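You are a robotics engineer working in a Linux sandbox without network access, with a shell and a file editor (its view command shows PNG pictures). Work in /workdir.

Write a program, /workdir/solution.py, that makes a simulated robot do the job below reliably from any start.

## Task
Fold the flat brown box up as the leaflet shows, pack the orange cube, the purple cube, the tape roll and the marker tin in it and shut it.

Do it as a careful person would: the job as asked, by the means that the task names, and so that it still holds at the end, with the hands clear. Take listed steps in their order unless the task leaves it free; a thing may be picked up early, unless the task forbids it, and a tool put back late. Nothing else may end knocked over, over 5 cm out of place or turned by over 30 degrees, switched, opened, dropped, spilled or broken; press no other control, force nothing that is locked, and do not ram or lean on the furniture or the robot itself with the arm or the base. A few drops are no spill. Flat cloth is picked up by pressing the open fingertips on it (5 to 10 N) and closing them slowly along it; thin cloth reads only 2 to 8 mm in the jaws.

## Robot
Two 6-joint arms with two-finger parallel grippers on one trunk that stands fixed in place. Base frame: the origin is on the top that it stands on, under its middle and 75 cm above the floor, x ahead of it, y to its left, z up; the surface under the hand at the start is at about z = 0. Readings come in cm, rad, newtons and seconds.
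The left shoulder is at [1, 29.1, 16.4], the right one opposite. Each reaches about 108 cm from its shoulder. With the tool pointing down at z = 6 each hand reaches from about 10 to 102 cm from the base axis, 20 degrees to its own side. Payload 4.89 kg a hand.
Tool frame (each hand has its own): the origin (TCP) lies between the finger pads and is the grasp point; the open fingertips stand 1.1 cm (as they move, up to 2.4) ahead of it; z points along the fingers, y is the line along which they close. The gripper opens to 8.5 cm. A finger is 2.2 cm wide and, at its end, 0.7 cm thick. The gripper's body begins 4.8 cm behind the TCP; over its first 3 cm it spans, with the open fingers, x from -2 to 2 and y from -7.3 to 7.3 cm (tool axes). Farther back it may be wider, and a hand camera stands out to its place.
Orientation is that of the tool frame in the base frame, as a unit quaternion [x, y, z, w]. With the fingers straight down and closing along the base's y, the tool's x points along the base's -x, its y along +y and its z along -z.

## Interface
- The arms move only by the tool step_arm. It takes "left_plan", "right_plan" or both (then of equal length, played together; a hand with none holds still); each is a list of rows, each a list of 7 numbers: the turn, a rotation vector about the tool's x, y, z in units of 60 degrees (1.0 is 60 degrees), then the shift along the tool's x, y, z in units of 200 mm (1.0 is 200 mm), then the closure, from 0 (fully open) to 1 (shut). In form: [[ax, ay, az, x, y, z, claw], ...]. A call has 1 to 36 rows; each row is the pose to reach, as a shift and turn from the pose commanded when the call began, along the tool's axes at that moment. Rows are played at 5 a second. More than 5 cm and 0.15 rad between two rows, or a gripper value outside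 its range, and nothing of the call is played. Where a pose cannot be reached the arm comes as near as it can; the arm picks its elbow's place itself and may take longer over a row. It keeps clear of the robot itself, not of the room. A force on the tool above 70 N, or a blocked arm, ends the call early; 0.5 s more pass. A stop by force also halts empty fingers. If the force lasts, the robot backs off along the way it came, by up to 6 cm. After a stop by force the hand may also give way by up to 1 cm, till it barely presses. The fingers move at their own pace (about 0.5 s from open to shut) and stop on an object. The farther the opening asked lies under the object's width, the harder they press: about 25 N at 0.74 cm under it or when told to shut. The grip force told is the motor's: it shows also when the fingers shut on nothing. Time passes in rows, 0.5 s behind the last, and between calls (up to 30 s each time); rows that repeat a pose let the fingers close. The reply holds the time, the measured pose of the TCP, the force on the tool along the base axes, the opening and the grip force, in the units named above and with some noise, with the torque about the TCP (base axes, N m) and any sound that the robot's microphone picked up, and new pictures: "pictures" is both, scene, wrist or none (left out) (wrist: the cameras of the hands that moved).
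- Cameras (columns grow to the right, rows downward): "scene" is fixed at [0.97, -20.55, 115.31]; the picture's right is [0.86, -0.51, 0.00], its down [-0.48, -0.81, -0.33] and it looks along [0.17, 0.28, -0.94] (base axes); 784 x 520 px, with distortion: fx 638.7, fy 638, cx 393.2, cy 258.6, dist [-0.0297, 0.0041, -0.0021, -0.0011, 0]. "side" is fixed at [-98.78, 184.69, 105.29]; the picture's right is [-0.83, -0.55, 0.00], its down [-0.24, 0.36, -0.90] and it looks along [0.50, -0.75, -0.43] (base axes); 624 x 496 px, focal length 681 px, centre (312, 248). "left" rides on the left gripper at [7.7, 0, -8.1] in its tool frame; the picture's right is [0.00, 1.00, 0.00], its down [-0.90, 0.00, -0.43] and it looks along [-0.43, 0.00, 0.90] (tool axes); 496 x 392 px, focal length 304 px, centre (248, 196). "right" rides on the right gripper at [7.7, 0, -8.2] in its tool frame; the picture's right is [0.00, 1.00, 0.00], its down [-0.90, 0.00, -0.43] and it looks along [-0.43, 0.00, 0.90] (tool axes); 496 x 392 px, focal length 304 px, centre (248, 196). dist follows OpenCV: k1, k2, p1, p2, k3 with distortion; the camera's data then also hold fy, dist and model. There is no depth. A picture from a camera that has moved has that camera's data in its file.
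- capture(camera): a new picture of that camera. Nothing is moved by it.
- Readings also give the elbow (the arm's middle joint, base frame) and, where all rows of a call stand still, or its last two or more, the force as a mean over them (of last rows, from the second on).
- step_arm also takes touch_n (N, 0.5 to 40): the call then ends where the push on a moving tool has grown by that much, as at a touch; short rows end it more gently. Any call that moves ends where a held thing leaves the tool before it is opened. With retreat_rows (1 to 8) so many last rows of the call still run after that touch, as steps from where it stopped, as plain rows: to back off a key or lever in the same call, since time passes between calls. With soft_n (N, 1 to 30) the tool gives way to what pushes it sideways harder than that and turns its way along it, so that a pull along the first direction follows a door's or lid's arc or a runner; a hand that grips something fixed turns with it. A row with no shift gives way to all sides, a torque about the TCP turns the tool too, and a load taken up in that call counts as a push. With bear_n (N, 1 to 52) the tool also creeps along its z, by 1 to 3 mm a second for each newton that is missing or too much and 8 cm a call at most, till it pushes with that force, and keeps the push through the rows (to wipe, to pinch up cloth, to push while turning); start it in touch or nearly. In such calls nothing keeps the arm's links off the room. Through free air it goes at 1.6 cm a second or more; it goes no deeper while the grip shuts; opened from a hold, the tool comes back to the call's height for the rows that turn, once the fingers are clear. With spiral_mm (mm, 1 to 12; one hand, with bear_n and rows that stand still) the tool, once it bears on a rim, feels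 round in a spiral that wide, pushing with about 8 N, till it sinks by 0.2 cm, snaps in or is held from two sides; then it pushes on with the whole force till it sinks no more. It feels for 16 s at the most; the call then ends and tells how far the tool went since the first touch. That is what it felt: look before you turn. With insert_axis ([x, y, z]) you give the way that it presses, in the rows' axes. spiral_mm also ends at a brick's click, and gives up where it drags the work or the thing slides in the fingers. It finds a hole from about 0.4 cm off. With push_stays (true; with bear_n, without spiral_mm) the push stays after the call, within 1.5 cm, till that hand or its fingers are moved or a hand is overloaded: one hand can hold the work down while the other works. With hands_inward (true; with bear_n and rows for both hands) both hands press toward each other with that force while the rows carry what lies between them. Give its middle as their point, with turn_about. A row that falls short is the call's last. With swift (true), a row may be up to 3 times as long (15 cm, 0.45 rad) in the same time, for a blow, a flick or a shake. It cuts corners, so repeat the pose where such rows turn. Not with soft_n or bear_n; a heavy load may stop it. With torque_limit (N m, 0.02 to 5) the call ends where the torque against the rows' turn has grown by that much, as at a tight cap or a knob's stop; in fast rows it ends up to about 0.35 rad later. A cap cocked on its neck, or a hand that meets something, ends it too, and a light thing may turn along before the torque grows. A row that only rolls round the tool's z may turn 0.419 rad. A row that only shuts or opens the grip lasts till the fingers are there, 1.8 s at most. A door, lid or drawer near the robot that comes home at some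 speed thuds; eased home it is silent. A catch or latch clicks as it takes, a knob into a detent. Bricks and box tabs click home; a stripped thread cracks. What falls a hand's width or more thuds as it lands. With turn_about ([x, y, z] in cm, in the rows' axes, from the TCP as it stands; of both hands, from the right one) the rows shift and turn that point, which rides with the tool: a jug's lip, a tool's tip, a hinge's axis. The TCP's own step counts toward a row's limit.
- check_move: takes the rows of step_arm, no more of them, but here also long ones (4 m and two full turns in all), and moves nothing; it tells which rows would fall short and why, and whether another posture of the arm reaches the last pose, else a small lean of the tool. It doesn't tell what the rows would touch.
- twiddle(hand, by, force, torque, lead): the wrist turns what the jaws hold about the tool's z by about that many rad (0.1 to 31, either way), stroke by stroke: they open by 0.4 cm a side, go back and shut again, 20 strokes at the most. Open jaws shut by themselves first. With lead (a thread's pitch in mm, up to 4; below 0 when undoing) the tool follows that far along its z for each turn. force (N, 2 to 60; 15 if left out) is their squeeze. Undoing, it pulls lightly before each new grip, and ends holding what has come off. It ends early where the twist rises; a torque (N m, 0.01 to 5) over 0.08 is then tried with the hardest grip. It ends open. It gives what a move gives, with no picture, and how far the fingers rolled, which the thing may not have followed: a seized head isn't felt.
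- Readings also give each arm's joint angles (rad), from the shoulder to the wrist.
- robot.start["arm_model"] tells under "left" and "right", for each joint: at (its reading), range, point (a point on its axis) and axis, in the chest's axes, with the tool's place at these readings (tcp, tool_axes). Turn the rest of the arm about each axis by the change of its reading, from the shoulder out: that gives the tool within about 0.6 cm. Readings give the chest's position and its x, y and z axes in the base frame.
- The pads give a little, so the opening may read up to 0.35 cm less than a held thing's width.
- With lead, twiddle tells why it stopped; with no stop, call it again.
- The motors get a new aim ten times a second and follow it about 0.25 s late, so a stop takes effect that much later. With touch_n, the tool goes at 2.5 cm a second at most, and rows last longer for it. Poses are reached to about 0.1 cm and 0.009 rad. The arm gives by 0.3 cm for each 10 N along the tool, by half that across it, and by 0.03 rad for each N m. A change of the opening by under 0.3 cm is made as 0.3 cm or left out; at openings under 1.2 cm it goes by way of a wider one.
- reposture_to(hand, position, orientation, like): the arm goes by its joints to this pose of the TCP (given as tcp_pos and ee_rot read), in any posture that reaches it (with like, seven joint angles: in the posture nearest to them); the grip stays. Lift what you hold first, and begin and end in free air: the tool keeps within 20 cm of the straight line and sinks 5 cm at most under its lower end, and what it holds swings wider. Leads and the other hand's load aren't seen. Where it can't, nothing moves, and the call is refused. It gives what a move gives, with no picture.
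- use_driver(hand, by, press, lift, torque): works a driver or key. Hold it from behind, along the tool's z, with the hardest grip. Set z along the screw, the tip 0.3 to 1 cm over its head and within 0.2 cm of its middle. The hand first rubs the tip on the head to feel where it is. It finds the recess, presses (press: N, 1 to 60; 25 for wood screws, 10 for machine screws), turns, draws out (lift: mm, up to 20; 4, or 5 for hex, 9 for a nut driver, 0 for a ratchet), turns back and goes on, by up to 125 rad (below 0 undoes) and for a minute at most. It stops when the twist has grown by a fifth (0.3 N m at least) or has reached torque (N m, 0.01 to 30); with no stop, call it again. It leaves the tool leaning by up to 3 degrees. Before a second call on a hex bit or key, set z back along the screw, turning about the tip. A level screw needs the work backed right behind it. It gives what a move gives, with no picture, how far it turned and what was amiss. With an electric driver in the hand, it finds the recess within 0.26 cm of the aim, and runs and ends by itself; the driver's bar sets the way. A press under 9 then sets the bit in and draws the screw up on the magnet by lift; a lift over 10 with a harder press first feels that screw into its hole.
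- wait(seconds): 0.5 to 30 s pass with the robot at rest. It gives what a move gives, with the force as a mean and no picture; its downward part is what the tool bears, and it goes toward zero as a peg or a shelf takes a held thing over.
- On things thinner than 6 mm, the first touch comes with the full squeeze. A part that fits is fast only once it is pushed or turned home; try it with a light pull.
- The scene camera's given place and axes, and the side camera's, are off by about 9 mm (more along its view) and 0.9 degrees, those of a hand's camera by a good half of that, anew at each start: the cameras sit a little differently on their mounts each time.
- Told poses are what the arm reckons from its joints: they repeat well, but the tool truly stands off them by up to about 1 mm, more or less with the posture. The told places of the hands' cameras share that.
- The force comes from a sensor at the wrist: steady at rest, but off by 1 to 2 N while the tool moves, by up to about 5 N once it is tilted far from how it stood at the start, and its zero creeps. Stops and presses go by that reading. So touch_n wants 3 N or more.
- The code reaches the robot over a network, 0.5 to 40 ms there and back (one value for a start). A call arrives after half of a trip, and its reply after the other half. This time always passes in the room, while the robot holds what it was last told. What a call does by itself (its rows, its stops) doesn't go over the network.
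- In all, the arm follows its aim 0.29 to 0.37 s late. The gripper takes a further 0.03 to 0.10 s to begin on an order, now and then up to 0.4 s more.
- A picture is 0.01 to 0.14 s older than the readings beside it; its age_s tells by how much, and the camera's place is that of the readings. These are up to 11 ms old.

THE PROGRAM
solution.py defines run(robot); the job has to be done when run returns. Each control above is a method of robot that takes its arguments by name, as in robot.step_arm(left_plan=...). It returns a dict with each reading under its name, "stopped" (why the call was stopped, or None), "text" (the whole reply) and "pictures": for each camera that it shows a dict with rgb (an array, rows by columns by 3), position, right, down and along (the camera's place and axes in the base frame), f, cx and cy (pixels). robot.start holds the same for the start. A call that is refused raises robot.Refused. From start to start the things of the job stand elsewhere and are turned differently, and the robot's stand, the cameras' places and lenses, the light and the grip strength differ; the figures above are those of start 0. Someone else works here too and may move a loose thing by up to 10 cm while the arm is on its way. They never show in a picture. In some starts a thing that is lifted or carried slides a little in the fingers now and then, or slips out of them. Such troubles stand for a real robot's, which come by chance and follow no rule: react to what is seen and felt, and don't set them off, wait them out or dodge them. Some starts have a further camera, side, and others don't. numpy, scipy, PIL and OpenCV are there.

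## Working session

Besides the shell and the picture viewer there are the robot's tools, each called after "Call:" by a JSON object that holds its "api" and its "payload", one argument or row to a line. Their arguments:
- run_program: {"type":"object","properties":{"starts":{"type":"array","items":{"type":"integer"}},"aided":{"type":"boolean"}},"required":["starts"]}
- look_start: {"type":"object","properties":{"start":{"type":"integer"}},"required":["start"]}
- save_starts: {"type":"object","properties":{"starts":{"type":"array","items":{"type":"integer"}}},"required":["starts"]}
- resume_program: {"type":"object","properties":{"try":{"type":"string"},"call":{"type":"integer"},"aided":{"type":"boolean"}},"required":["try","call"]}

Start 0 reads:
time_s: 0.0
left_tcp_pos: [55.46, 8.52, 34.28]
left_ee_rot: [0.001, 1.0, 0.0, 0.002]
left_contact_force: [0.0, 0.0, 0.0]
left_wrist_torque: [0.0, 0.0, 0.0]
left_grip_width: 8.53
left_gripper_force: 0.1
left_joint angles: [0.368, 0.213, 0.0, 1.346, 1.56, 1.573, 0.368]
left_elbow: [14.09, 38.1, 57.98]
right_tcp_pos: [46.28, -40.49, 30.35]
right_ee_rot: [0.002, 1.0, -0.001, 0.0]
right_contact_force: [0.0, 0.0, 0.0]
right_wrist_torque: [0.0, 0.0, 0.0]
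right_grip_width: 8.53
right_gripper_force: 0.1
right_joint angles: [-0.3, -0.264, 0.0, 1.908, 1.646, 1.571, -0.297]
right_elbow: [-4.4, -38.02, 57.39]
chest position: [-0.0, -0.01, 16.39]
chest axes: [[1.0, -0.0002, 0.0], [0.0002, 1.0, 0.0], [0.0, 0.0, 1.0]]
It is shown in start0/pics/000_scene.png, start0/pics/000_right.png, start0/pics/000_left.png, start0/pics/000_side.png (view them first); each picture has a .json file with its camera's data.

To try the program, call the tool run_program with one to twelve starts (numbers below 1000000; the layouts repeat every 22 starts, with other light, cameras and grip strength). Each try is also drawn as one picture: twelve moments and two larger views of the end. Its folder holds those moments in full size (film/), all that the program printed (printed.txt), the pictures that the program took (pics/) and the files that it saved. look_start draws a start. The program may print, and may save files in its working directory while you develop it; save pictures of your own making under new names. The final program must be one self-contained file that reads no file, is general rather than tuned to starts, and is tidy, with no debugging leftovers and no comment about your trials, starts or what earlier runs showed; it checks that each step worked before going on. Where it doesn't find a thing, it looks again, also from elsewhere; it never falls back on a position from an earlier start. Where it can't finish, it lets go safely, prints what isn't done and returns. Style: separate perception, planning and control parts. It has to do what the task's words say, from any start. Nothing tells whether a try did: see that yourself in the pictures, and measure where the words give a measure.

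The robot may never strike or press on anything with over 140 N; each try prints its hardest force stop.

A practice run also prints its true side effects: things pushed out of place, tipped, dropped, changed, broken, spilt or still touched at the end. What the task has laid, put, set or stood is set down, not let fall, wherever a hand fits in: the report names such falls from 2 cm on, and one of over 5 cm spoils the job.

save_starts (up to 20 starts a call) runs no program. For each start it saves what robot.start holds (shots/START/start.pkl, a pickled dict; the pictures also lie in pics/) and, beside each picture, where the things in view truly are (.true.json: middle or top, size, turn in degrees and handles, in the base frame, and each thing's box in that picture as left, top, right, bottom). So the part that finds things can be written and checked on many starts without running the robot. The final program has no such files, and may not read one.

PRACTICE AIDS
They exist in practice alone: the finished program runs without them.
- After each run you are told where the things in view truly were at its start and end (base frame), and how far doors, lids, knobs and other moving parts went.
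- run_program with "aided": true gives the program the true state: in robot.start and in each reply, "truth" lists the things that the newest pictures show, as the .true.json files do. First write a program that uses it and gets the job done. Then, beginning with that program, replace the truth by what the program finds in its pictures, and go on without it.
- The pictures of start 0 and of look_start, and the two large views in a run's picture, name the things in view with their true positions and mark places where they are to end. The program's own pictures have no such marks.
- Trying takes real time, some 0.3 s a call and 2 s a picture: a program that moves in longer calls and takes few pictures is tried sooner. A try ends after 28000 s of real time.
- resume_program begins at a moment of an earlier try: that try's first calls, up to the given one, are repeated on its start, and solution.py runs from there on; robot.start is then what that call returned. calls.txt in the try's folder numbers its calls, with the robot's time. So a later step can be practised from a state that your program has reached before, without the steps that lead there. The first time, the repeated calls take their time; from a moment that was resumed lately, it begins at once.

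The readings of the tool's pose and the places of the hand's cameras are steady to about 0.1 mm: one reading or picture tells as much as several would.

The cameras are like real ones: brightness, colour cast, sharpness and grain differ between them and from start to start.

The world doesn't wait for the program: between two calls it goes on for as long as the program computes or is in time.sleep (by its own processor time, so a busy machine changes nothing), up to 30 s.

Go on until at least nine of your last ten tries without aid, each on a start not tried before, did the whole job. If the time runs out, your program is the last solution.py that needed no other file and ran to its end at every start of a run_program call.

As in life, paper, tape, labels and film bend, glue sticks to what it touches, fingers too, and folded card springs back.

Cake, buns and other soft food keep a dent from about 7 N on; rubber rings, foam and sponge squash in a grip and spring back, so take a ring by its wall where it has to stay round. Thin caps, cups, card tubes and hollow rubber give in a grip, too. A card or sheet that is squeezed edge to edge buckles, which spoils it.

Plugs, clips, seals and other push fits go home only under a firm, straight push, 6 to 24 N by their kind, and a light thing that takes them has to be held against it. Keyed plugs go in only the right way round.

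```bash
cd /workdir; ls -laR . | head -50; cat start0/pics/*.json; nproc; free -g; python3 -V; python3 -c "import numpy, scipy, cv2, PIL; print(numpy.__version__, scipy.__version__, cv2.__version__, PIL.__version__)"
```

```text
.:
total 16
drwxr-xr-x  4 agent agent 4096 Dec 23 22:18 .
drwxr-xr-x 22 root  root  4096 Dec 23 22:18 ..
drwxr-xr-x  2 agent agent 4096 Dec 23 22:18 pics
drwxr-xr-x  3 agent agent 4096 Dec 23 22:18 start0

./pics:
total 8
drwxr-xr-x 2 agent agent 4096 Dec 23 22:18 .
drwxr-xr-x 4 agent agent 4096 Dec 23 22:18 ..

./start0:
total 12
drwxr-xr-x 3 agent agent 4096 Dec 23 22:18 .
drwxr-xr-x 4 agent agent 4096 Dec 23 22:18 ..
drwxr-xr-x 2 agent agent 4096 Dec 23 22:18 pics

./start0/pics:
total 1552
drwxr-xr-x 2 agent agent   4096 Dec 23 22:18 .
drwxr-xr-x 3 agent agent   4096 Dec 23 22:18 ..
-rw-r--r-- 1 agent agent    192 Jan  1  1970 000_left.json
-rw-r--r-- 1 agent agent 280015 Jan  1  1970 000_left.png
-rw-r--r-- 1 agent agent    194 Jan  1  1970 000_right.json
-rw-r--r-- 1 agent agent 220256 Jan  1  1970 000_right.png
-rw-r--r-- 1 agent agent    276 Jan  1  1970 000_scene.json
-rw-r--r-- 1 agent agent 644241 Jan  1  1970 000_scene.png
-rw-r--r-- 1 agent agent    198 Jan  1  1970 000_side.json
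-rw-r--r-- 1 agent agent 411432 Jan  1  1970 000_side.png
{"position": [47.81, 8.55, 42.32], "right": [0.0018, 1.0, 0.0005], "down": [0.9018, -0.0018, 0.4323], "along": [0.4323, -0.0003, -0.9018], "f": 303.6, "cx": 248.0, "cy": 196.0, "age_s": 0.043}{"position": [38.62, -40.42, 38.55], "right": [0.0044, 1.0, -0.0008], "down": [0.9025, -0.0036, 0.4305], "along": [0.4305, -0.0027, -0.9025], "f": 303.6, "cx": 248.0, "cy": 196.0, "age_s": 0.04}{"position": [0.97, -20.55, 115.31], "right": [0.8589, -0.5122, 0.0], "down": [-0.4833, -0.8104, -0.3313], "along": [0.1697, 0.2845, -0.9435], "f": 638.7, "cx": 393.2, "cy": 258.6, "fy": 638.0, "dist": [-0.0297, 0.0041, -0.0021, -0.0011, 0], "model": "radial", "age_s": 0.085}{"position": [-98.78, 184.69, 105.29], "right": [-0.834, -0.5518, 0.0], "down": [-0.2368, 0.3579, -0.9032], "along": [0.4984, -0.7533, -0.4291], "f": 681.4, "cx": 312.0, "cy": 248.0, "age_s": 0.104}2
               total        used        free      shared  buff/cache   available
Mem:               3           0           3           0           0           3
Swap:              0           0           0
Python 3.13.15
2.3.5 1.16.1 4.12.0 12.3.0
```

View /workdir/start0/pics/000_scene.png

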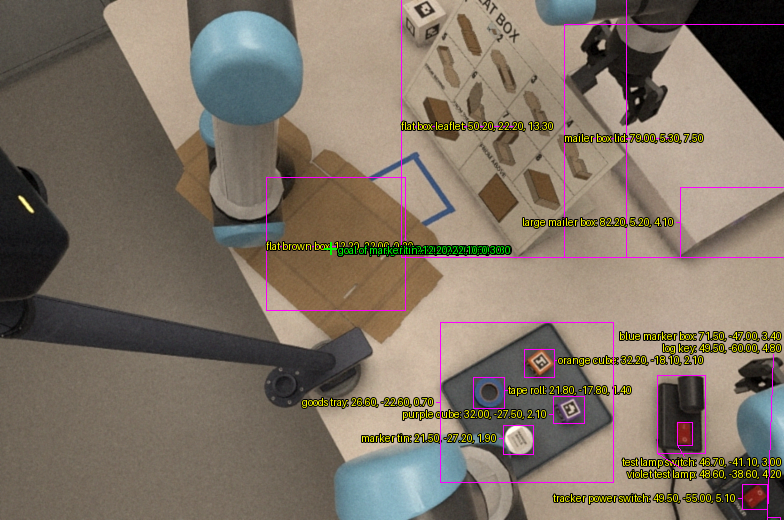

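View /workdir/start0/pics/000_left.png

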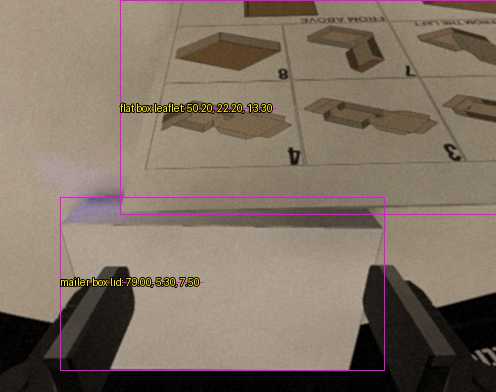

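View /workdir/start0/pics/000_right.png

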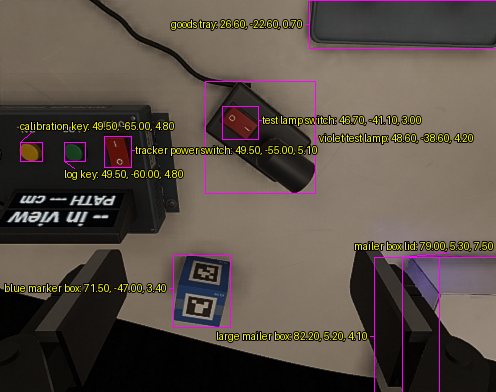

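View /workdir/start0/pics/000_side.png

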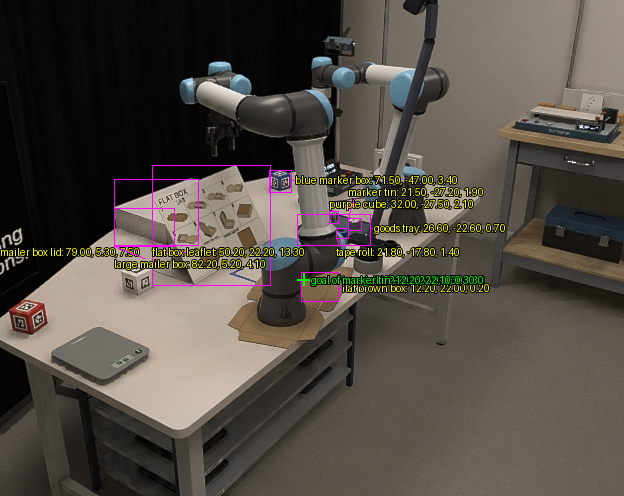

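Call:
{"api": "save_starts", "payload": {
  "starts": [0,1,2,3,4,5,6,7,8,9,10,11,12,13,14,15,16,17,18,19]
}}

```text
shots/0: start.pkl, pics/000_scene.true.json, pics/000_right.true.json, pics/000_left.true.json, pics/000_side.true.json
shots/1: start.pkl, pics/000_scene.true.json, pics/000_right.true.json, pics/000_left.true.json, pics/000_side.true.json
shots/2: start.pkl, pics/000_scene.true.json, pics/000_right.true.json, pics/000_left.true.json, pics/000_side.true.json
shots/3: start.pkl, pics/000_scene.true.json, pics/000_right.true.json, pics/000_left.true.json, pics/000_side.true.json
shots/4: start.pkl, pics/000_scene.true.json, pics/000_right.true.json, pics/000_left.true.json, pics/000_side.true.json
shots/5: start.pkl, pics/000_scene.true.json, pics/000_right.true.json, pics/000_left.true.json, pics/000_side.true.json
shots/6: start.pkl, pics/000_scene.true.json, pics/000_right.true.json, pics/000_left.true.json, pics/000_side.true.json
shots/7: start.pkl, pics/000_scene.true.json, pics/000_right.true.json, pics/000_left.true.json, pics/000_side.true.json
shots/8: start.pkl, pics/000_scene.true.json, pics/000_right.true.json, pics/000_left.true.json, pics/000_side.true.json
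shots/9: start.pkl, pics/000_scene.true.json, pics/000_right.true.json, pics/000_left.true.json, pics/000_side.true.json
shots/10: start.pkl, pics/000_scene.true.json, pics/000_right.true.json, pics/000_left.true.json, pics/000_side.true.json
shots/11: start.pkl, pics/000_scene.true.json, pics/000_right.true.json, pics/000_left.true.json, pics/000_side.true.json
shots/12: start.pkl, pics/000_scene.true.json, pics/000_right.true.json, pics/000_left.true.json, pics/000_side.true.json
shots/13: start.pkl, pics/000_scene.true.json, pics/000_right.true.json, pics/000_left.true.json, pics/000_side.true.json
shots/14: start.pkl, pics/000_scene.true.json, pics/000_right.true.json, pics/000_left.true.json, pics/000_side.true.json
shots/15: start.pkl, pics/000_scene.true.json, pics/000_right.true.json, pics/000_left.true.json, pics/000_side.true.json
shots/16: start.pkl, pics/000_scene.true.json, pics/000_right.true.json, pics/000_left.true.json, pics/000_side.true.json
shots/17: start.pkl, pics/000_scene.true.json, pics/000_right.true.json, pics/000_left.true.json, pics/000_side.true.json
shots/18: start.pkl, pics/000_scene.true.json, pics/000_right.true.json, pics/000_left.true.json, pics/000_side.true.json
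shots/19: start.pkl, pics/000_scene.true.json, pics/000_right.true.json, pics/000_left.true.json, pics/000_side.true.json
```

Call:
{"api": "look_start", "payload": {
  "start": 1
}}

```text
time_s: 0.0
left_tcp_pos: [53.84, 15.82, 30.52]
left_ee_rot: [-0.001, 1.0, 0.0, 0.0]
left_contact_force: [0.0, 0.0, 0.0]
left_wrist_torque: [0.0, 0.0, 0.0]
left_grip_width: 8.53
left_gripper_force: 0.0
left_joint angles: [0.253, 0.091, 0.0, 1.581, 1.672, 1.571, 0.253]
left_elbow: [9.6, 40.41, 58.7]
right_tcp_pos: [47.28, -30.19, 32.58]
right_ee_rot: [0.001, 1.0, 0.0, 0.0]
right_contact_force: [0.0, 0.0, 0.0]
right_wrist_torque: [0.0, 0.0, 0.0]
right_grip_width: 8.53
right_gripper_force: 0.1
right_joint angles: [-0.038, -0.199, 0.0, 1.801, 1.604, 1.571, -0.038]
right_elbow: [-2.41, -40.99, 58.09]
chest position: [-0.01, -0.02, 16.41]
chest axes: [[1.0, -0.0002, 0.0], [0.0002, 1.0, 0.0], [0.0, 0.0, 1.0]]
pictures: runs/002_start1/pics/000_scene.png, runs/002_start1/pics/000_right.png, runs/002_start1/pics/000_left.png, runs/002_start1/pics/000_side.png
```

```bash
cd /workdir; ls . shots/0 shots/0/pics runs/*; cat shots/0/pics/000_scene.true.json; echo; python3 -c "
import pickle
d=pickle.load(open('shots/0/start.pkl','rb'))
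for k,v in d.items():
    if k=='pictures':
        for c,p in v.items(): print(c,{a:(b if a!='rgb' else b.shape) for a,b in p.items()})
    else: print(k,v)
"
```

```text
.:
pics
runs
shots
start0

runs/002_start1:
pics

shots/0:
pics
start.pkl

shots/0/pics:
000_left.json
000_left.png
000_left.true.json
000_right.json
000_right.png
000_right.true.json
000_scene.json
000_scene.png
000_scene.true.json
000_side.json
000_side.png
000_side.true.json
{"time_s": 0.0, "things": [{"name": "flat brown box", "centre": [12.2, 22.0, 0.2], "size": [18.8, 19.8, 0.3], "yaw": 17.0, "tilt": 0, "foot_top_z": [0.0, 0.3], "box": [266, 177, 405, 310]}, {"name": "orange cube", "centre": [32.2, -18.1, 2.1], "size": [3.4, 3.4, 3.4], "yaw": -85.0, "tilt": 0, "foot_top_z": [0.4, 3.8], "box": [524, 349, 554, 377]}, {"name": "flat brown box inside", "top": [12.2, 22.1, 0.3], "size": [16.1, 16.1], "yaw": 17.0}, {"name": "purple cube", "centre": [32.0, -27.5, 2.1], "size": [3.4, 3.4, 3.4], "yaw": -97.0, "tilt": 0, "foot_top_z": [0.4, 3.8], "box": [553, 396, 584, 423]}, {"name": "tape roll", "centre": [21.8, -17.8, 1.4], "size": [5.2, 4.9, 1.9], "yaw": -92.0, "tilt": 0, "foot_top_z": [0.4, 2.3], "box": [473, 377, 504, 408]}, {"name": "marker tin", "centre": [21.5, -27.2, 1.9], "size": [4.9, 4.9, 2.9], "yaw": -92.0, "tilt": 0, "foot_top_z": [0.4, 3.3], "box": [503, 425, 533, 454]}, {"name": "test lamp switch", "centre": [46.7, -41.1, 3.0], "handles": [[47.5, -40.1, 2.9]], "moves": "turns", "axis": [-0.79, 0.62, 0.0], "pivot": [46.7, -41.1, 2.8], "now": 7.0, "shut_open": [-7.0, 7.0], "box": [677, 422, 692, 445]}, {"name": "violet test lamp", "centre": [48.6, -38.6, 4.2], "size": [7.2, 12.2, 8.3], "yaw": 142.0, "tilt": 0, "foot_top_z": [0.0, 8.3], "box": [657, 375, 705, 453]}, {"name": "tracker power switch",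 "centre": [49.5, -55.0, 5.1], "handles": [[48.2, -55.0, 5.4]], "moves": "turns", "axis": [0.0, -1.0, 0.0], "pivot": [49.5, -55.0, 4.9], "now": -7.0, "shut_open": [-7.0, 7.0], "box": [742, 484, 767, 509]}, {"name": "flat box leaflet", "centre": [50.2, 22.2, 13.3], "size": [42.0, 19.3, 26.5], "yaw": -89.0, "tilt": 0, "foot_top_z": [0.0, 26.5], "box": [401, -9, 626, 257]}, {"name": "log key", "centre": [49.5, -60.0, 4.8], "handles": [[49.5, -60.0, 5.4]], "moves": "slides", "axis": [0.0, 0.0, -1.0], "now": -0.0, "shut_open": [0.0, 0.5], "box": [767, 517, 780, 521]}, {"name": "calibration key", "centre": [49.5, -65.0, 4.8], "handles": [[49.5, -65.0, 5.4]], "moves": "slides", "axis": [0.0, 0.0, -1.0], "now": -0.0, "shut_open": [0.0, 0.5]}, {"name": "mailer box lid", "centre": [79.0, 5.3, 7.5], "handles": [[68.1, 5.5, 3.0]], "moves": "turns", "axis": [0.02, 1.0, 0.0], "pivot": [95.9, 4.9, 8.2], "now": -0.0, "shut_open": [0.0, 125.0], "box": [564, 24, 792, 257]}, {"name": "blue marker box", "centre": [71.5, -47.0, 3.4], "size": [6.8, 6.8, 6.8], "yaw": -102.0, "tilt": 0, "foot_top_z": [0.0, 6.8], "box": [785, 373, 792, 379]}, {"name": "goods tray", "centre": [26.6, -22.6, 0.7], "size": [21.0, 24.0, 1.3], "yaw": -92.0, "tilt": 0, "foot_top_z": [0.0, 1.3], "box": [440, 322, 613, 482]}, {"name": "large mailer box", "centre": [82.2, 5.2, 4.1], "size": [41.4, 27.5, 8.2], "yaw": -91.0, "tilt": 0, "foot_top_z": [0.0, 8.2], "box": [680, 187, 792, 257]}]}
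stopped None
text time_s: 0.0
left_tcp_pos: [55.46, 8.52, 34.28]
left_ee_rot: [0.001, 1.0, 0.0, 0.002]
left_contact_force: [0.0, 0.0, 0.0]
left_wrist_torque: [0.0, 0.0, 0.0]
left_grip_width: 8.53
left_gripper_force: 0.1
left_joint angles: [0.368, 0.213, 0.0, 1.346, 1.56, 1.573, 0.368]
left_elbow: [14.09, 38.1, 57.98]
right_tcp_pos: [46.28, -40.49, 30.35]
right_ee_rot: [0.002, 1.0, -0.001, 0.0]
right_contact_force: [0.0, 0.0, 0.0]
right_wrist_torque: [0.0, 0.0, 0.0]
right_grip_width: 8.53
right_gripper_force: 0.1
right_joint angles: [-0.3, -0.264, 0.0, 1.908, 1.646, 1.571, -0.297]
right_elbow: [-4.4, -38.02, 57.39]
chest position: [-0.0, -0.01, 16.39]
chest axes: [[1.0, -0.0002, 0.0], [0.0002, 1.0, 0.0], [0.0, 0.0, 1.0]]
time_s 0.0
left_tcp_pos [55.46, 8.52, 34.28]
left_ee_rot [0.001, 1.0, 0.0, 0.002]
left_contact_force [0.0, 0.0, 0.0]
left_wrist_torque [0.0, 0.0, 0.0]
left_grip_width 8.53
left_gripper_force 0.1
left_joint angles [0.368, 0.213, 0.0, 1.346, 1.56, 1.573, 0.368]
left_elbow [14.09, 38.1, 57.98]
right_tcp_pos [46.28, -40.49, 30.35]
right_ee_rot [0.002, 1.0, -0.001, 0.0]
right_contact_force [0.0, 0.0, 0.0]
right_wrist_torque [0.0, 0.0, 0.0]
right_grip_width 8.53
right_gripper_force 0.1
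right_joint angles [-0.3, -0.264, 0.0, 1.908, 1.646, 1.571, -0.297]
right_elbow [-4.4, -38.02, 57.39]
chest position [-0.0, -0.01, 16.39]
chest axes [[1.0, -0.0002, 0.0], [0.0002, 1.0, 0.0], [0.0, 0.0, 1.0]]
scene {'position': array([  0.97, -20.55, 115.31]), 'right': array([ 0.8589, -0.5122,  0.    ]), 'down': array([-0.4833, -0.8104, -0.3313]), 'along': array([ 0.1697,  0.2845, -0.9435]), 'f': 638.7, 'cx': 393.2, 'cy': 258.6, 'fy': 638.0, 'dist': array([-0.0297,  0.0041, -0.0021, -0.0011,  0.    ]), 'model': 'radial', 'age_s': 0.085, 'rgb': (520, 784, 3)}
right {'position': array([ 38.62, -40.42,  38.55]), 'right': array([ 4.4e-03,  1.0e+00, -8.0e-04]), 'down': array([ 0.9025, -0.0036,  0.4305]), 'along': array([ 0.4305, -0.0027, -0.9025]), 'f': 303.6, 'cx': 248.0, 'cy': 196.0, 'age_s': 0.04, 'rgb': (392, 496, 3)}
left {'position': array([47.81,  8.55, 42.32]), 'right': array([1.8e-03, 1.0e+00, 5.0e-04]), 'down': array([ 0.9018, -0.0018,  0.4323]), 'along': array([ 4.323e-01, -3.000e-04, -9.018e-01]), 'f': 303.6, 'cx': 248.0, 'cy': 196.0, 'age_s': 0.043, 'rgb': (392, 496, 3)}
side {'position': array([-98.78, 184.69, 105.29]), 'right': array([-0.834 , -0.5518,  0.    ]), 'down': array([-0.2368,  0.3579, -0.9032]), 'along': array([ 0.4984, -0.7533, -0.4291]), 'f': 681.4, 'cx': 312.0, 'cy': 248.0, 'age_s': 0.104, 'rgb': (496, 624, 3)}
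arm_model {'left': {'at': [0.36914, 0.21206, 0.0, 1.34565, 1.56015, 1.57202, 0.36774], 'range': [[-2.96706, 2.96706], [-1.65806, 1.95477], [0.0, 0.0], [0.03491, 2.86234], [-1.15192, 4.76475], [-2.96706, 2.96706], [-3.05433, 3.05433]], 'point': [[6.0, 42.0, 0.0], [1.02, 29.13, 0.0], [1.02, 29.13, 0.0], [14.09, 38.12, 41.55], [50.65, 23.98, 42.06], [46.07, 12.13, 42.06], [55.42, 8.53, 32.08]], 'axis': [[0.0, 0.0, -1.0], [0.3608, 0.9327, 0.0], [0.0, 0.0, 0.0], [0.3608, 0.9327, 0.0], [-0.3608, -0.9327, 0.0], [0.9327, -0.3608, 0.0023], [-0.0026, -0.0003, 1.0]], 'slides': [False, False, False, False, False, False, False], 'tcp': [55.46, 8.53, 17.88], 'tool_axes': [[-1.0, 0.0013, -0.0026], [0.0013, 1.0, 0.0003], [0.0026, 0.0003, -1.0]]}, 'right': {'at': [-0.30072, -0.26389, 0.0, 1.90852, 1.64532, 1.57149, -0.29671], 'range': [[-2.96706, 2.96706], [-1.65806, 1.95477], [0.0, 0.0], [0.03491, 2.86234], [-1.15192, 4.76475], [-2.96706, 2.96706], [-3.05433, 3.05433]], 'point': [[6.0, -42.0, 0.0], [10.09, -28.82, 0.0], [10.09, -28.82, 0.0], [-4.38, -38.05, 41.03], [32.96, -49.63, 38.14], [36.72, -37.5, 38.14], [46.27, -40.47, 28.15]], 'axis': [[0.0, 0.0, 1.0], [0.2962, 0.9551, 0.0], [0.0, 0.0, 0.0], [0.2962, 0.9551, 0.0], [-0.2962, -0.9551, 0.0], [-0.9551, 0.2962, -0.0008], [0.0006, -0.0009, -1.0]], 'slides': [False, False, False, False, False, False, False], 'tcp': [46.28, -40.48, 13.95], 'tool_axes': [[-1.0, 0.004, -0.0006], [0.004, 1.0, -0.0009], [0.0006, -0.0009, -1.0]]}}
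```

View /workdir/runs/002_start1/pics/000_scene.png

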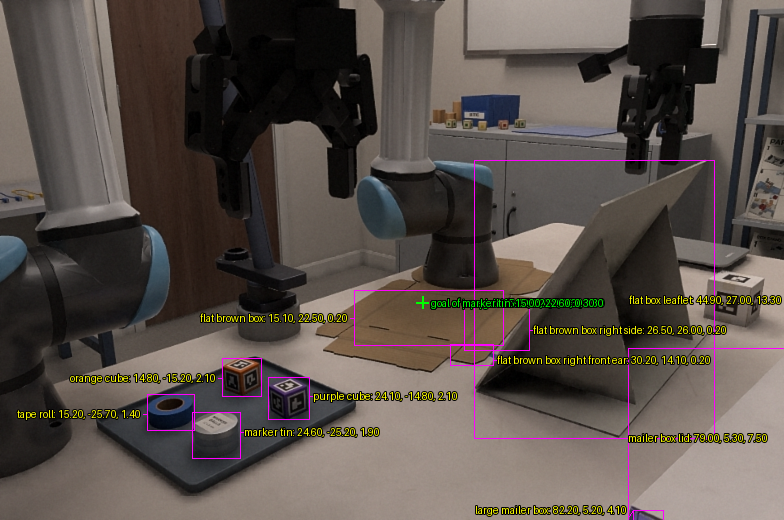

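```bash
cd /workdir; mkdir -p dev view; cat > dev/mont.py <<'E'
import sys,pickle,numpy as np,cv2,json
def load(s): return pickle.load(open(f'/workdir/shots/{s}/start.pkl','rb'))
def mont(ims,cols,w,h):
    rows=(len(ims)+cols-1)//cols
    M=np.zeros((rows*h,cols*w,3),np.uint8)
    for i,(t,im) in enumerate(ims):
        im=cv2.resize(im,(w,h),interpolation=cv2.INTER_AREA).copy()
        cv2.putText(im,str(t),(5,20),0,0.7,(255,255,0),2)
        M[i//cols*h:(i//cols+1)*h,i%cols*w:(i%cols+1)*w]=im
    return M
if __name__=='__main__':
    for k in range(0,20,10):
        cv2.imwrite(f'/workdir/view/scene{k}.png',mont([(s,load(s)['pictures']['scene']['rgb']) for s in range(k,k+10)],3,588,390)[...,::-1])
    for s in range(20):
        d=load(s); print(s,list(d['pictures']),d['pictures']['scene']['position'],d['left_tcp_pos'],d['right_tcp_pos'],d['arm_model']['left']['point'][0],d['arm_model']['right']['point'][0],d['chest position'])
        T={}
        for c in d['pictures']:
            for t in json.load(open(f'/workdir/shots/{s}/pics/000_{c}.true.json'))['things']: T[t['name']]=t
        for n in T:
            if 'flat' in n or n in('goods tray','orange cube','purple cube','tape roll','marker tin'):
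                t=T[n]; print('   ',n,t.get('centre',t.get('top')),t.get('size'),t.get('yaw'),{k:t[k] for k in ('axis','pivot','now','shut_open','handles') if k in t})
E
python3 dev/mont.py | head -150
```

```text
0 ['scene', 'right', 'left', 'side'] [  0.97 -20.55 115.31] [55.46, 8.52, 34.28] [46.28, -40.49, 30.35] [6.0, 42.0, 0.0] [6.0, -42.0, 0.0] [-0.0, -0.01, 16.39]
    flat brown box [12.2, 22.0, 0.2] [18.8, 19.8, 0.3] 17.0 {}
    orange cube [32.2, -18.1, 2.1] [3.4, 3.4, 3.4] -85.0 {}
    flat brown box inside [12.2, 22.1, 0.3] [16.1, 16.1] 17.0 {}
    purple cube [32.0, -27.5, 2.1] [3.4, 3.4, 3.4] -97.0 {}
    tape roll [21.8, -17.8, 1.4] [5.2, 4.9, 1.9] -92.0 {}
    marker tin [21.5, -27.2, 1.9] [4.9, 4.9, 2.9] -92.0 {}
    flat box leaflet [50.2, 22.2, 13.3] [42.0, 19.3, 26.5] -89.0 {}
    goods tray [26.6, -22.6, 0.7] [21.0, 24.0, 1.3] -92.0 {}
1 ['scene', 'right', 'left', 'side'] [ 84.39 -58.34  40.04] [53.84, 15.82, 30.52] [47.28, -30.19, 32.58] [6.0, 42.0, 0.0] [6.0, -42.0, 0.0] [-0.01, -0.02, 16.41]
    flat brown box [15.1, 22.5, 0.2] [18.8, 19.8, 0.3] 17.0 {}
    orange cube [14.8, -15.2, 2.1] [3.4, 3.4, 3.4] 10.0 {}
    flat brown box inside [15.0, 22.6, 0.3] [16.1, 16.1] 17.0 {}
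    purple cube [24.1, -14.8, 2.1] [3.4, 3.4, 3.4] -2.0 {}
    tape roll [15.2, -25.7, 1.4] [5.2, 4.9, 1.9] 3.0 {}
    marker tin [24.6, -25.2, 1.9] [4.9, 4.9, 2.9] 3.0 {}
    flat box leaflet [44.9, 27.0, 13.3] [42.0, 19.3, 26.5] -84.0 {}
    flat brown box right front ear [30.2, 14.1, 0.2] None None {'axis': [-0.95, -0.3, 0.0], 'pivot': [29.4, 16.9, 0.2], 'now': -0.0, 'shut_open': [90.0, 0.0], 'handles': [[30.4, 11.8, 0.2]]}
    flat brown box right side [26.5, 26.0, 0.2] None None {'axis': [0.3, -0.95, 0.0], 'pivot': [24.1, 25.3, 0.2], 'now': 0.0, 'shut_open': [90.0, 0.0]}
2 ['scene', 'right', 'left', 'side'] [ 31.5    3.46 116.54] [55.1, 10.4, 30.59] [46.17, -38.87, 33.36] [6.0, 42.0, 0.0] [6.0, -42.0, 0.0] [0.02, 0.01, 16.4]
    flat brown box [14.1, 17.9, 0.2] [18.8, 19.8, 0.3] -15.0 {}
    orange cube [26.4, -25.9, 2.1] [3.4, 3.4, 3.4] -161.0 {}
    flat brown box inside [14.2, 18.1, 0.3] [16.1, 16.1] -15.0 {}
    purple cube [17.2, -27.8, 2.1] [3.4, 3.4, 3.4] -173.0 {}
    tape roll [24.3, -15.6, 1.4] [5.2, 4.9, 1.9] -168.0 {}
    marker tin [15.1, -17.5, 1.9] [4.9, 4.9, 2.9] -168.0 {}
    flat box leaflet [51.9, 18.4, 13.3] [42.0, 19.3, 26.5] -81.0 {}
3 ['scene', 'right', 'left', 'side'] [-29.29  -6.09 146.87] [55.34, -9.29, 28.56] [30.58, -77.89, 23.53] [6.0, 42.0, 0.0] [6.0, -42.0, 0.0] [0.01, -0.01, 16.41]
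    flat brown box [7.5, -21.3, 0.2] [18.8, 19.8, 0.3] 28.0 {}
    orange cube [9.4, -75.4, 2.1] [3.4, 3.4, 3.4] -179.0 {}
    flat brown box inside [7.4, -21.1, 0.3] [16.1, 16.1] 28.0 {}
    purple cube [0.1, -74.4, 2.1] [3.4, 3.4, 3.4] 169.0 {}
    tape roll [10.6, -65.0, 1.4] [5.2, 4.9, 1.9] 174.0 {}
    marker tin [1.2, -63.9, 1.9] [4.9, 4.9, 2.9] 174.0 {}
    flat box leaflet [40.3, -17.3, 13.3] [42.0, 19.3, 26.5] -96.0 {}
    goods tray [5.4, -69.4, 0.7] [21.0, 24.0, 1.3] 174.0 {}
4 ['scene', 'right', 'left', 'side'] [-81.47 112.4  117.96] [53.71, 16.26, 28.64] [56.41, -28.79, 27.72] [6.0, 42.0, 0.0] [6.0, -42.0, 0.0] [-0.02, -0.02, 16.38]
    flat brown box [14.8, 20.1, 0.2] [18.8, 19.8, 0.3] 6.0 {}
    orange cube [22.8, -24.4, 2.1] [3.4, 3.4, 3.4] 152.0 {}
    flat brown box inside [14.8, 20.3, 0.3] [16.1, 16.1] 6.0 {}
    purple cube [15.1, -19.0, 2.1] [3.4, 3.4, 3.4] 140.0 {}
    tape roll [28.8, -15.8, 1.4] [5.2, 4.9, 1.9] 145.0 {}
    marker tin [21.1, -10.4, 1.9] [4.9, 4.9, 2.9] 145.0 {}
    flat box leaflet [45.1, 23.4, 13.3] [42.0, 19.3, 26.5] -87.0 {}
    flat brown box right front ear [27.9, 8.9, 0.2] None None {'axis': [-0.99, -0.1, 0.0], 'pivot': [27.7, 11.8, 0.2], 'now': -0.0, 'shut_open': [90.0, 0.0], 'handles': [[27.7, 6.6, 0.2]]}
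    flat brown box right side [26.7, 21.4, 0.2] None None {'axis': [0.1, -0.99, 0.0], 'pivot': [24.2, 21.1, 0.2], 'now': 0.0, 'shut_open': [90.0, 0.0]}
5 ['scene', 'right', 'left', 'side'] [-1.013e+01 -1.000e-02  8.251e+01] [56.08, 1.58, 32.62] [53.33, -36.36, 31.96] [6.0, 42.0, 0.0] [6.0, -42.0, 0.0] [0.03, 0.0, 16.41]
    flat brown box [12.0, 17.7, 0.2] [18.8, 19.8, 0.3] -13.0 {}
    orange cube [17.5, -17.6, 2.1] [3.4, 3.4, 3.4] 7.0 {}
    flat brown box inside [12.0, 17.9, 0.3] [16.1, 16.1] -13.0 {}
    purple cube [26.9, -17.6, 2.1] [3.4, 3.4, 3.4] -5.0 {}
    tape roll [17.4, -28.1, 1.4] [5.2, 4.9, 1.9] 0.0 {}
    marker tin [26.8, -28.1, 1.9] [4.9, 4.9, 2.9] 0.0 {}
    flat box leaflet [51.5, 14.0, 13.3] [42.0, 19.3, 26.5] -88.0 {}
6 ['scene', 'right', 'left', 'side'] [ -7.48   0.18 114.26] [63.95, 24.38, 24.38] [58.48, -36.04, 31.03] [6.0, 42.0, 0.0] [6.0, -42.0, 0.0] [-0.01, 0.01, 16.4]
    flat brown box [15.5, 23.1, 0.2] [18.8, 19.8, 0.3] 14.0 {}
    orange cube [20.5, -7.6, 2.1] [3.4, 3.4, 3.4] -13.0 {}
    flat brown box inside [15.4, 23.2, 0.3] [16.1, 16.1] 14.0 {}
    purple cube [29.3, -10.9, 2.1] [3.4, 3.4, 3.4] -25.0 {}
    tape roll [16.9, -17.5, 1.4] [5.2, 4.9, 1.9] -20.0 {}
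    marker tin [25.7, -20.7, 1.9] [4.9, 4.9, 2.9] -20.0 {}
    flat box leaflet [56.1, 19.0, 13.3] [42.0, 19.3, 26.5] -90.0 {}
7 ['scene', 'right', 'left', 'side'] [-17.4  -33.22 107.18] [38.62, -4.26, 32.4] [43.8, -67.87, 26.55] [6.0, 42.0, 0.0] [6.0, -42.0, 0.0] [-0.0, 0.0, 16.4]
    flat brown box [8.7, -21.5, 0.2] [18.8, 19.8, 0.3] -16.0 {}
    orange cube [5.0, -70.9, 2.1] [3.4, 3.4, 3.4] 72.0 {}
    flat brown box inside [8.7, -21.3, 0.3] [16.1, 16.1] -16.0 {}
    purple cube [9.0, -62.4, 2.1] [3.4, 3.4, 3.4] 60.0 {}
    tape roll [14.4, -75.4, 1.4] [5.2, 4.9, 1.9] 65.0 {}
    marker tin [18.5, -66.9, 1.9] [4.9, 4.9, 2.9] 65.0 {}
    flat box leaflet [44.6, -21.9, 13.3] [42.0, 19.3, 26.5] -72.0 {}
    flat brown box right lid wing [26.1, -0.9, 0.2] None None {'axis': [-0.28, -0.96, 0.0], 'pivot': [24.1, -0.6, 0.2], 'now': 0.0, 'shut_open': [90.0, 0.0], 'handles': [[27.8, -0.2, 0.2]]}
    flat brown box right back ear [23.6, -13.0, 0.2] None None {'axis': [0.96, -0.28, 0.0], 'pivot': [22.9, -15.7, 0.2], 'now': 0.0, 'shut_open': [90.0, 0.0], 'handles': [[23.8, -10.8, 0.2]]}
    flat brown box lid [15.6, 1.9, 0.2] None None {'axis': [0.96, -0.28, 0.0], 'pivot': [12.9, -7.2, 0.2], 'now': 0.0, 'shut_open': [90.0, 0.0]}
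    goods tray [11.9, -69.0, 0.7] [21.0, 24.0, 1.3] 65.0 {}
8 ['scene', 'right', 'left', 'side'] [ 41.38 -16.47 112.05] [55.26, 9.45, 32.02] [45.76, -40.23, 24.6] [6.0, 42.0, 0.0] [6.0, -42.0, 0.0] [0.0, -0.0, 16.38]
    flat brown box [10.9, 21.5, 0.2] [18.8, 19.8, 0.3] -23.0 {}
    orange cube [1.5, -16.3, 2.1] [3.4, 3.4, 3.4] 23.0 {}
    flat brown box inside [11.0, 21.6, 0.3] [16.1, 16.1] -23.0 {}
    purple cube [10.6, -13.7, 2.1] [3.4, 3.4, 3.4] 11.0 {}
    marker tin [13.5, -23.8, 1.9] [4.9, 4.9, 2.9] 16.0 {}
    flat box leaflet [47.3, 18.7, 13.3] [42.0, 19.3, 26.5] -84.0 {}
9 ['scene', 'right', 'left', 'side'] [ 60.    -4.4  125.33] [60.3, -0.6, 27.2] [53.9, -60.26, 33.08] [6.0, 42.0, 0.0] [6.0, -42.0, 0.0] [-0.01, 0.01, 16.4]
    flat brown box [10.7, 21.8, 0.2] [18.8, 19.8, 0.3] -11.0 {}
    orange cube [-0.6, -24.9, 2.1] [3.4, 3.4, 3.4] 85.0 {}
    flat brown box inside [10.7, 22.0, 0.3] [16.1, 16.1] -11.0 {}
    purple cube [1.3, -15.7, 2.1] [3.4, 3.4, 3.4] 73.0 {}
    tape roll [9.7, -27.0, 1.4] [5.2, 4.9, 1.9] 78.0 {}
    marker tin [11.6, -17.8, 1.9] [4.9, 4.9, 2.9] 78.0 {}
    flat box leaflet [40.9, 11.4, 13.3] [42.0, 19.3, 26.5] -97.0 {}
10 ['scene', 'right', 'left', 'side'] [-28.82   7.47 145.31] [60.47, 19.46, 29.67] [58.25, -35.47, 25.19] [6.0, 42.0, 0.0] [6.0, -42.0, 0.0] [-0.01, 0.0, 16.41]
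    flat brown box [14.0, 23.5, 0.2] [18.8, 19.8, 0.3] 14.0 {}
    orange cube [30.3, -19.7, 2.1] [3.4, 3.4, 3.4] -104.0 {}
    flat brown box inside [13.9, 23.7, 0.3] [16.1, 16.1] 14.0 {}
    purple cube [27.0, -28.5, 2.1] [3.4, 3.4, 3.4] -116.0 {}
    tape roll [20.5, -16.0, 1.4] [5.2, 4.9, 1.9] -111.0 {}
    marker tin [17.2, -24.8, 1.9] [4.9, 4.9, 2.9] -111.0 {}
    flat box leaflet [47.7, 15.4, 13.3] [42.0, 19.3, 26.5] -93.0 {}
    flat brown box right front ear [28.5, 14.3, 0.2] None None {'axis': [-0.97, -0.24, 0.0], 'pivot': [27.9, 17.1, 0.2], 'now': -0.0, 'shut_open': [90.0, 0.0], 'handles': [[28.7, 12.0, 0.2]]}
11 ['scene', 'right', 'left', 'side'] [ -8.55 -41.1  113.87] [47.04, -6.39, 28.06] [55.31, -57.78, 30.16] [6.0, 42.0, 0.0] [6.0, -42.0, 0.0] [-0.0, 0.01, 16.39]
    flat brown box [9.6, -22.1, 0.2] [18.8, 19.8, 0.3] 10.0 {}
    orange cube [13.2, -61.8, 2.1] [3.4, 3.4, 3.4] -40.0 {}
    flat brown box inside [9.6, -22.0, 0.3] [16.1, 16.1] 10.0 {}
    purple cube [19.5, -68.7, 2.1] [3.4, 3.4, 3.4] -52.0 {}
    tape roll [5.4, -68.9, 1.4] [5.2, 4.9, 1.9] -47.0 {}
    marker tin [11.8, -75.8, 1.9] [4.9, 4.9, 2.9] -47.0 {}
    flat box leaflet [49.2, -23.0, 13.3] [42.0, 19.3, 26.5] -90.0 {}
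    flat brown box right back ear [19.1, -7.8, 0.2] None None {'axis': [0.98, 0.18, 0.0], 'pivot': [19.7, -10.6, 0.2], 'now': 0.0, 'shut_open': [90.0, 0.0], 'handles': [[18.3, -5.8, 0.2]]}
    flat brown box right side [21.3, -20.0, 0.2] None None {'axis': [0.18, -0.98, 0.0], 'pivot': [18.8, -20.5, 0.2], 'now': 0.0, 'shut_open': [90.0, 0.0]}
    flat brown box right lid wing [15.9, 4.1, 0.2] None None {'axis': [0.18, -0.98, 0.0], 'pivot': [14.1, 3.4, 0.2], 'now': 0.0, 'shut_open': [90.0, 0.0], 'handles': [[17.1, 5.4, 0.2]]}
    flat brown box right front ear [23.5, -32.3, 0.2] None None {'axis': [-0.98, -0.18, 0.0], 'pivot': [23.1, -29.4, 0.2], 'now': -0.0, 'shut_open': [90.0, 0.0], 'handles': [[23.5, -34.6, 0.2]]}
12 ['scene', 'right', 'left', 'side'] [ 46.58 -15.8  110.93] [64.99, 21.79, 25.28] [67.9, -25.16, 24.05] [6.0, 42.0, 0.0] [6.0, -42.0, 0.0] [-0.0, 0.0, 16.41]
    flat brown box [18.9, 22.6, 0.2] [18.8, 19.8, 0.3] -29.0 {}
    orange cube [19.5, -12.9, 2.1] [3.4, 3.4, 3.4] 20.0 {}
    flat brown box inside [18.9, 22.8, 0.3] [16.1, 16.1] -29.0 {}
    purple cube [28.7, -10.7, 2.1] [3.4, 3.4, 3.4] 8.0 {}
    tape roll [22.0, -23.1, 1.4] [5.2, 4.9, 1.9] 13.0 {}
    marker tin [31.1, -20.9, 1.9] [4.9, 4.9, 2.9] 13.0 {}
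    flat box leaflet [53.3, 21.9, 13.3] [42.0, 19.3, 26.5] -99.0 {}
    flat brown box right lid wing [40.3, 39.0, 0.2] None None {'axis': [-0.48, -0.88, 0.0], 'pivot': [38.4, 39.7, 0.2], 'now': 0.0, 'shut_open': [90.0, 0.0], 'handles': [[42.1, 39.3, 0.2]]}
    flat brown box right back ear [35.3, 27.8, 0.2] None None {'axis': [0.88, -0.48, 0.0], 'pivot': [34.0, 25.3, 0.2], 'now': 0.0, 'shut_open': [90.0, 0.0], 'handles': [[35.9, 29.8, 0.2]]}
    flat brown box right side [29.3, 16.9, 0.2] None None {'axis': [-0.48, -0.88, 0.0], 'pivot': [27.1, 18.1, 0.2], 'now': 0.0, 'shut_open': [90.0, 0.0]}
13 ['scene', 'right', 'left', 'side'] [-56.11  98.35  92.72] [45.75, 12.44, 25.22] [56.78, -35.82, 25.23] [6.0, 42.0, 0.0] [6.0, -42.0, 0.0] [0.01, 0.03, 16.39]
    flat brown box [11.4, 20.6, 0.2] [18.8, 19.8, 0.3] 10.0 {}
    orange cube [13.1, -25.5, 2.1] [3.4, 3.4, 3.4] 102.0 {}
    flat brown box inside [11.4, 20.8, 0.3] [16.1, 16.1] 10.0 {}
    purple cube [12.3, -16.1, 2.1] [3.4, 3.4, 3.4] 90.0 {}
    tape roll [23.6, -24.6, 1.4] [5.2, 4.9, 1.9] 95.0 {}
    marker tin [22.8, -15.2, 1.9] [4.9, 4.9, 2.9] 95.0 {}
    flat box leaflet [46.7, 19.4, 13.3] [42.0, 19.3, 26.5] -86.0 {}
    flat brown box right front ear [25.3, 10.4, 0.2] None None {'axis': [-0.98, -0.18, 0.0], 'pivot': [24.9, 13.3, 0.2], 'now': -0.0, 'shut_open': [90.0, 0.0], 'handles': [[25.3, 8.1, 0.2]]}
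    flat brown box right side [23.1, 22.7, 0.2] None None {'axis': [0.18, -0.98, 0.0], 'pivot': [20.6, 22.3, 0.2], 'now': 0.0, 'shut_open': [90.0, 0.0]}
14 ['scene', 'right', 'left', 'side'] [ 55.12 -21.03 114.06] [55.57, 7.21, 33.65] [51.71, -50.74, 23.97] [6.0, 42.0, 0.0] [6.0, -42.0, 0.0] [-0.01, 0.0, 16.41]
    flat brown box [19.0, 16.0, 0.2] [18.8, 19.8, 0.3] 18.0 {}
    orange cube [25.2, -19.3, 2.1] [3.4, 3.4, 3.4] -87.0 {}
    flat brown box inside [19.0, 16.2, 0.3] [16.1, 16.1] 18.0 {}
    purple cube [24.5, -28.7, 2.1] [3.4, 3.4, 3.4] -99.0 {}
    tape roll [14.8, -18.5, 1.4] [5.2, 4.9, 1.9] -94.0 {}
    marker tin [14.1, -27.9, 1.9] [4.9, 4.9, 2.9] -94.0 {}
    flat box leaflet [49.1, 17.1, 13.3] [42.0, 19.3, 26.5] -76.0 {}
    flat brown box right front ear [34.2, 7.8, 0.2] None None {'axis': [-0.95, -0.31, 0.0], 'pivot': [33.4, 10.6, 0.2], 'now': -0.0, 'shut_open': [90.0, 0.0], 'handles': [[34.5, 5.5, 0.2]]}
15 ['scene', 'right', 'left', 'side'] [ -4.2   -7.52 121.16] [54.77, 12.12, 33.05] [57.71, -44.47, 32.34] [6.0, 42.0, 0.0] [6.0, -42.0, 0.0] [-0.0, 0.0, 16.41]
    flat brown box [11.8, 20.0, 0.2] [18.8, 19.8, 0.3] 13.0 {}
    orange cube [17.8, -19.5, 2.1] [3.4, 3.4, 3.4] 16.0 {}
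    flat brown box inside [11.7, 20.2, 0.3] [16.1, 16.1] 13.0 {}
    purple cube [27.1, -18.0, 2.1] [3.4, 3.4, 3.4] 4.0 {}
    tape roll [19.4, -29.9, 1.4] [5.2, 4.9, 1.9] 9.0 {}
    marker tin [28.7, -28.4, 1.9] [4.9, 4.9, 2.9] 9.0 {}
    flat box leaflet [41.2, 19.2, 13.3] [42.0, 19.3, 26.5] -104.0 {}
16 ['scene', 'right', 'left', 'side'] [-10.56 -12.1  130.26] [62.34, 17.43, 23.95] [36.23, -68.81, 30.07] [6.0, 42.0, 0.0] [6.0, -42.0, 0.0] [0.01, -0.01, 16.41]
    flat brown box [14.6, 21.9, 0.2] [18.8, 19.8, 0.3] 26.0 {}
```

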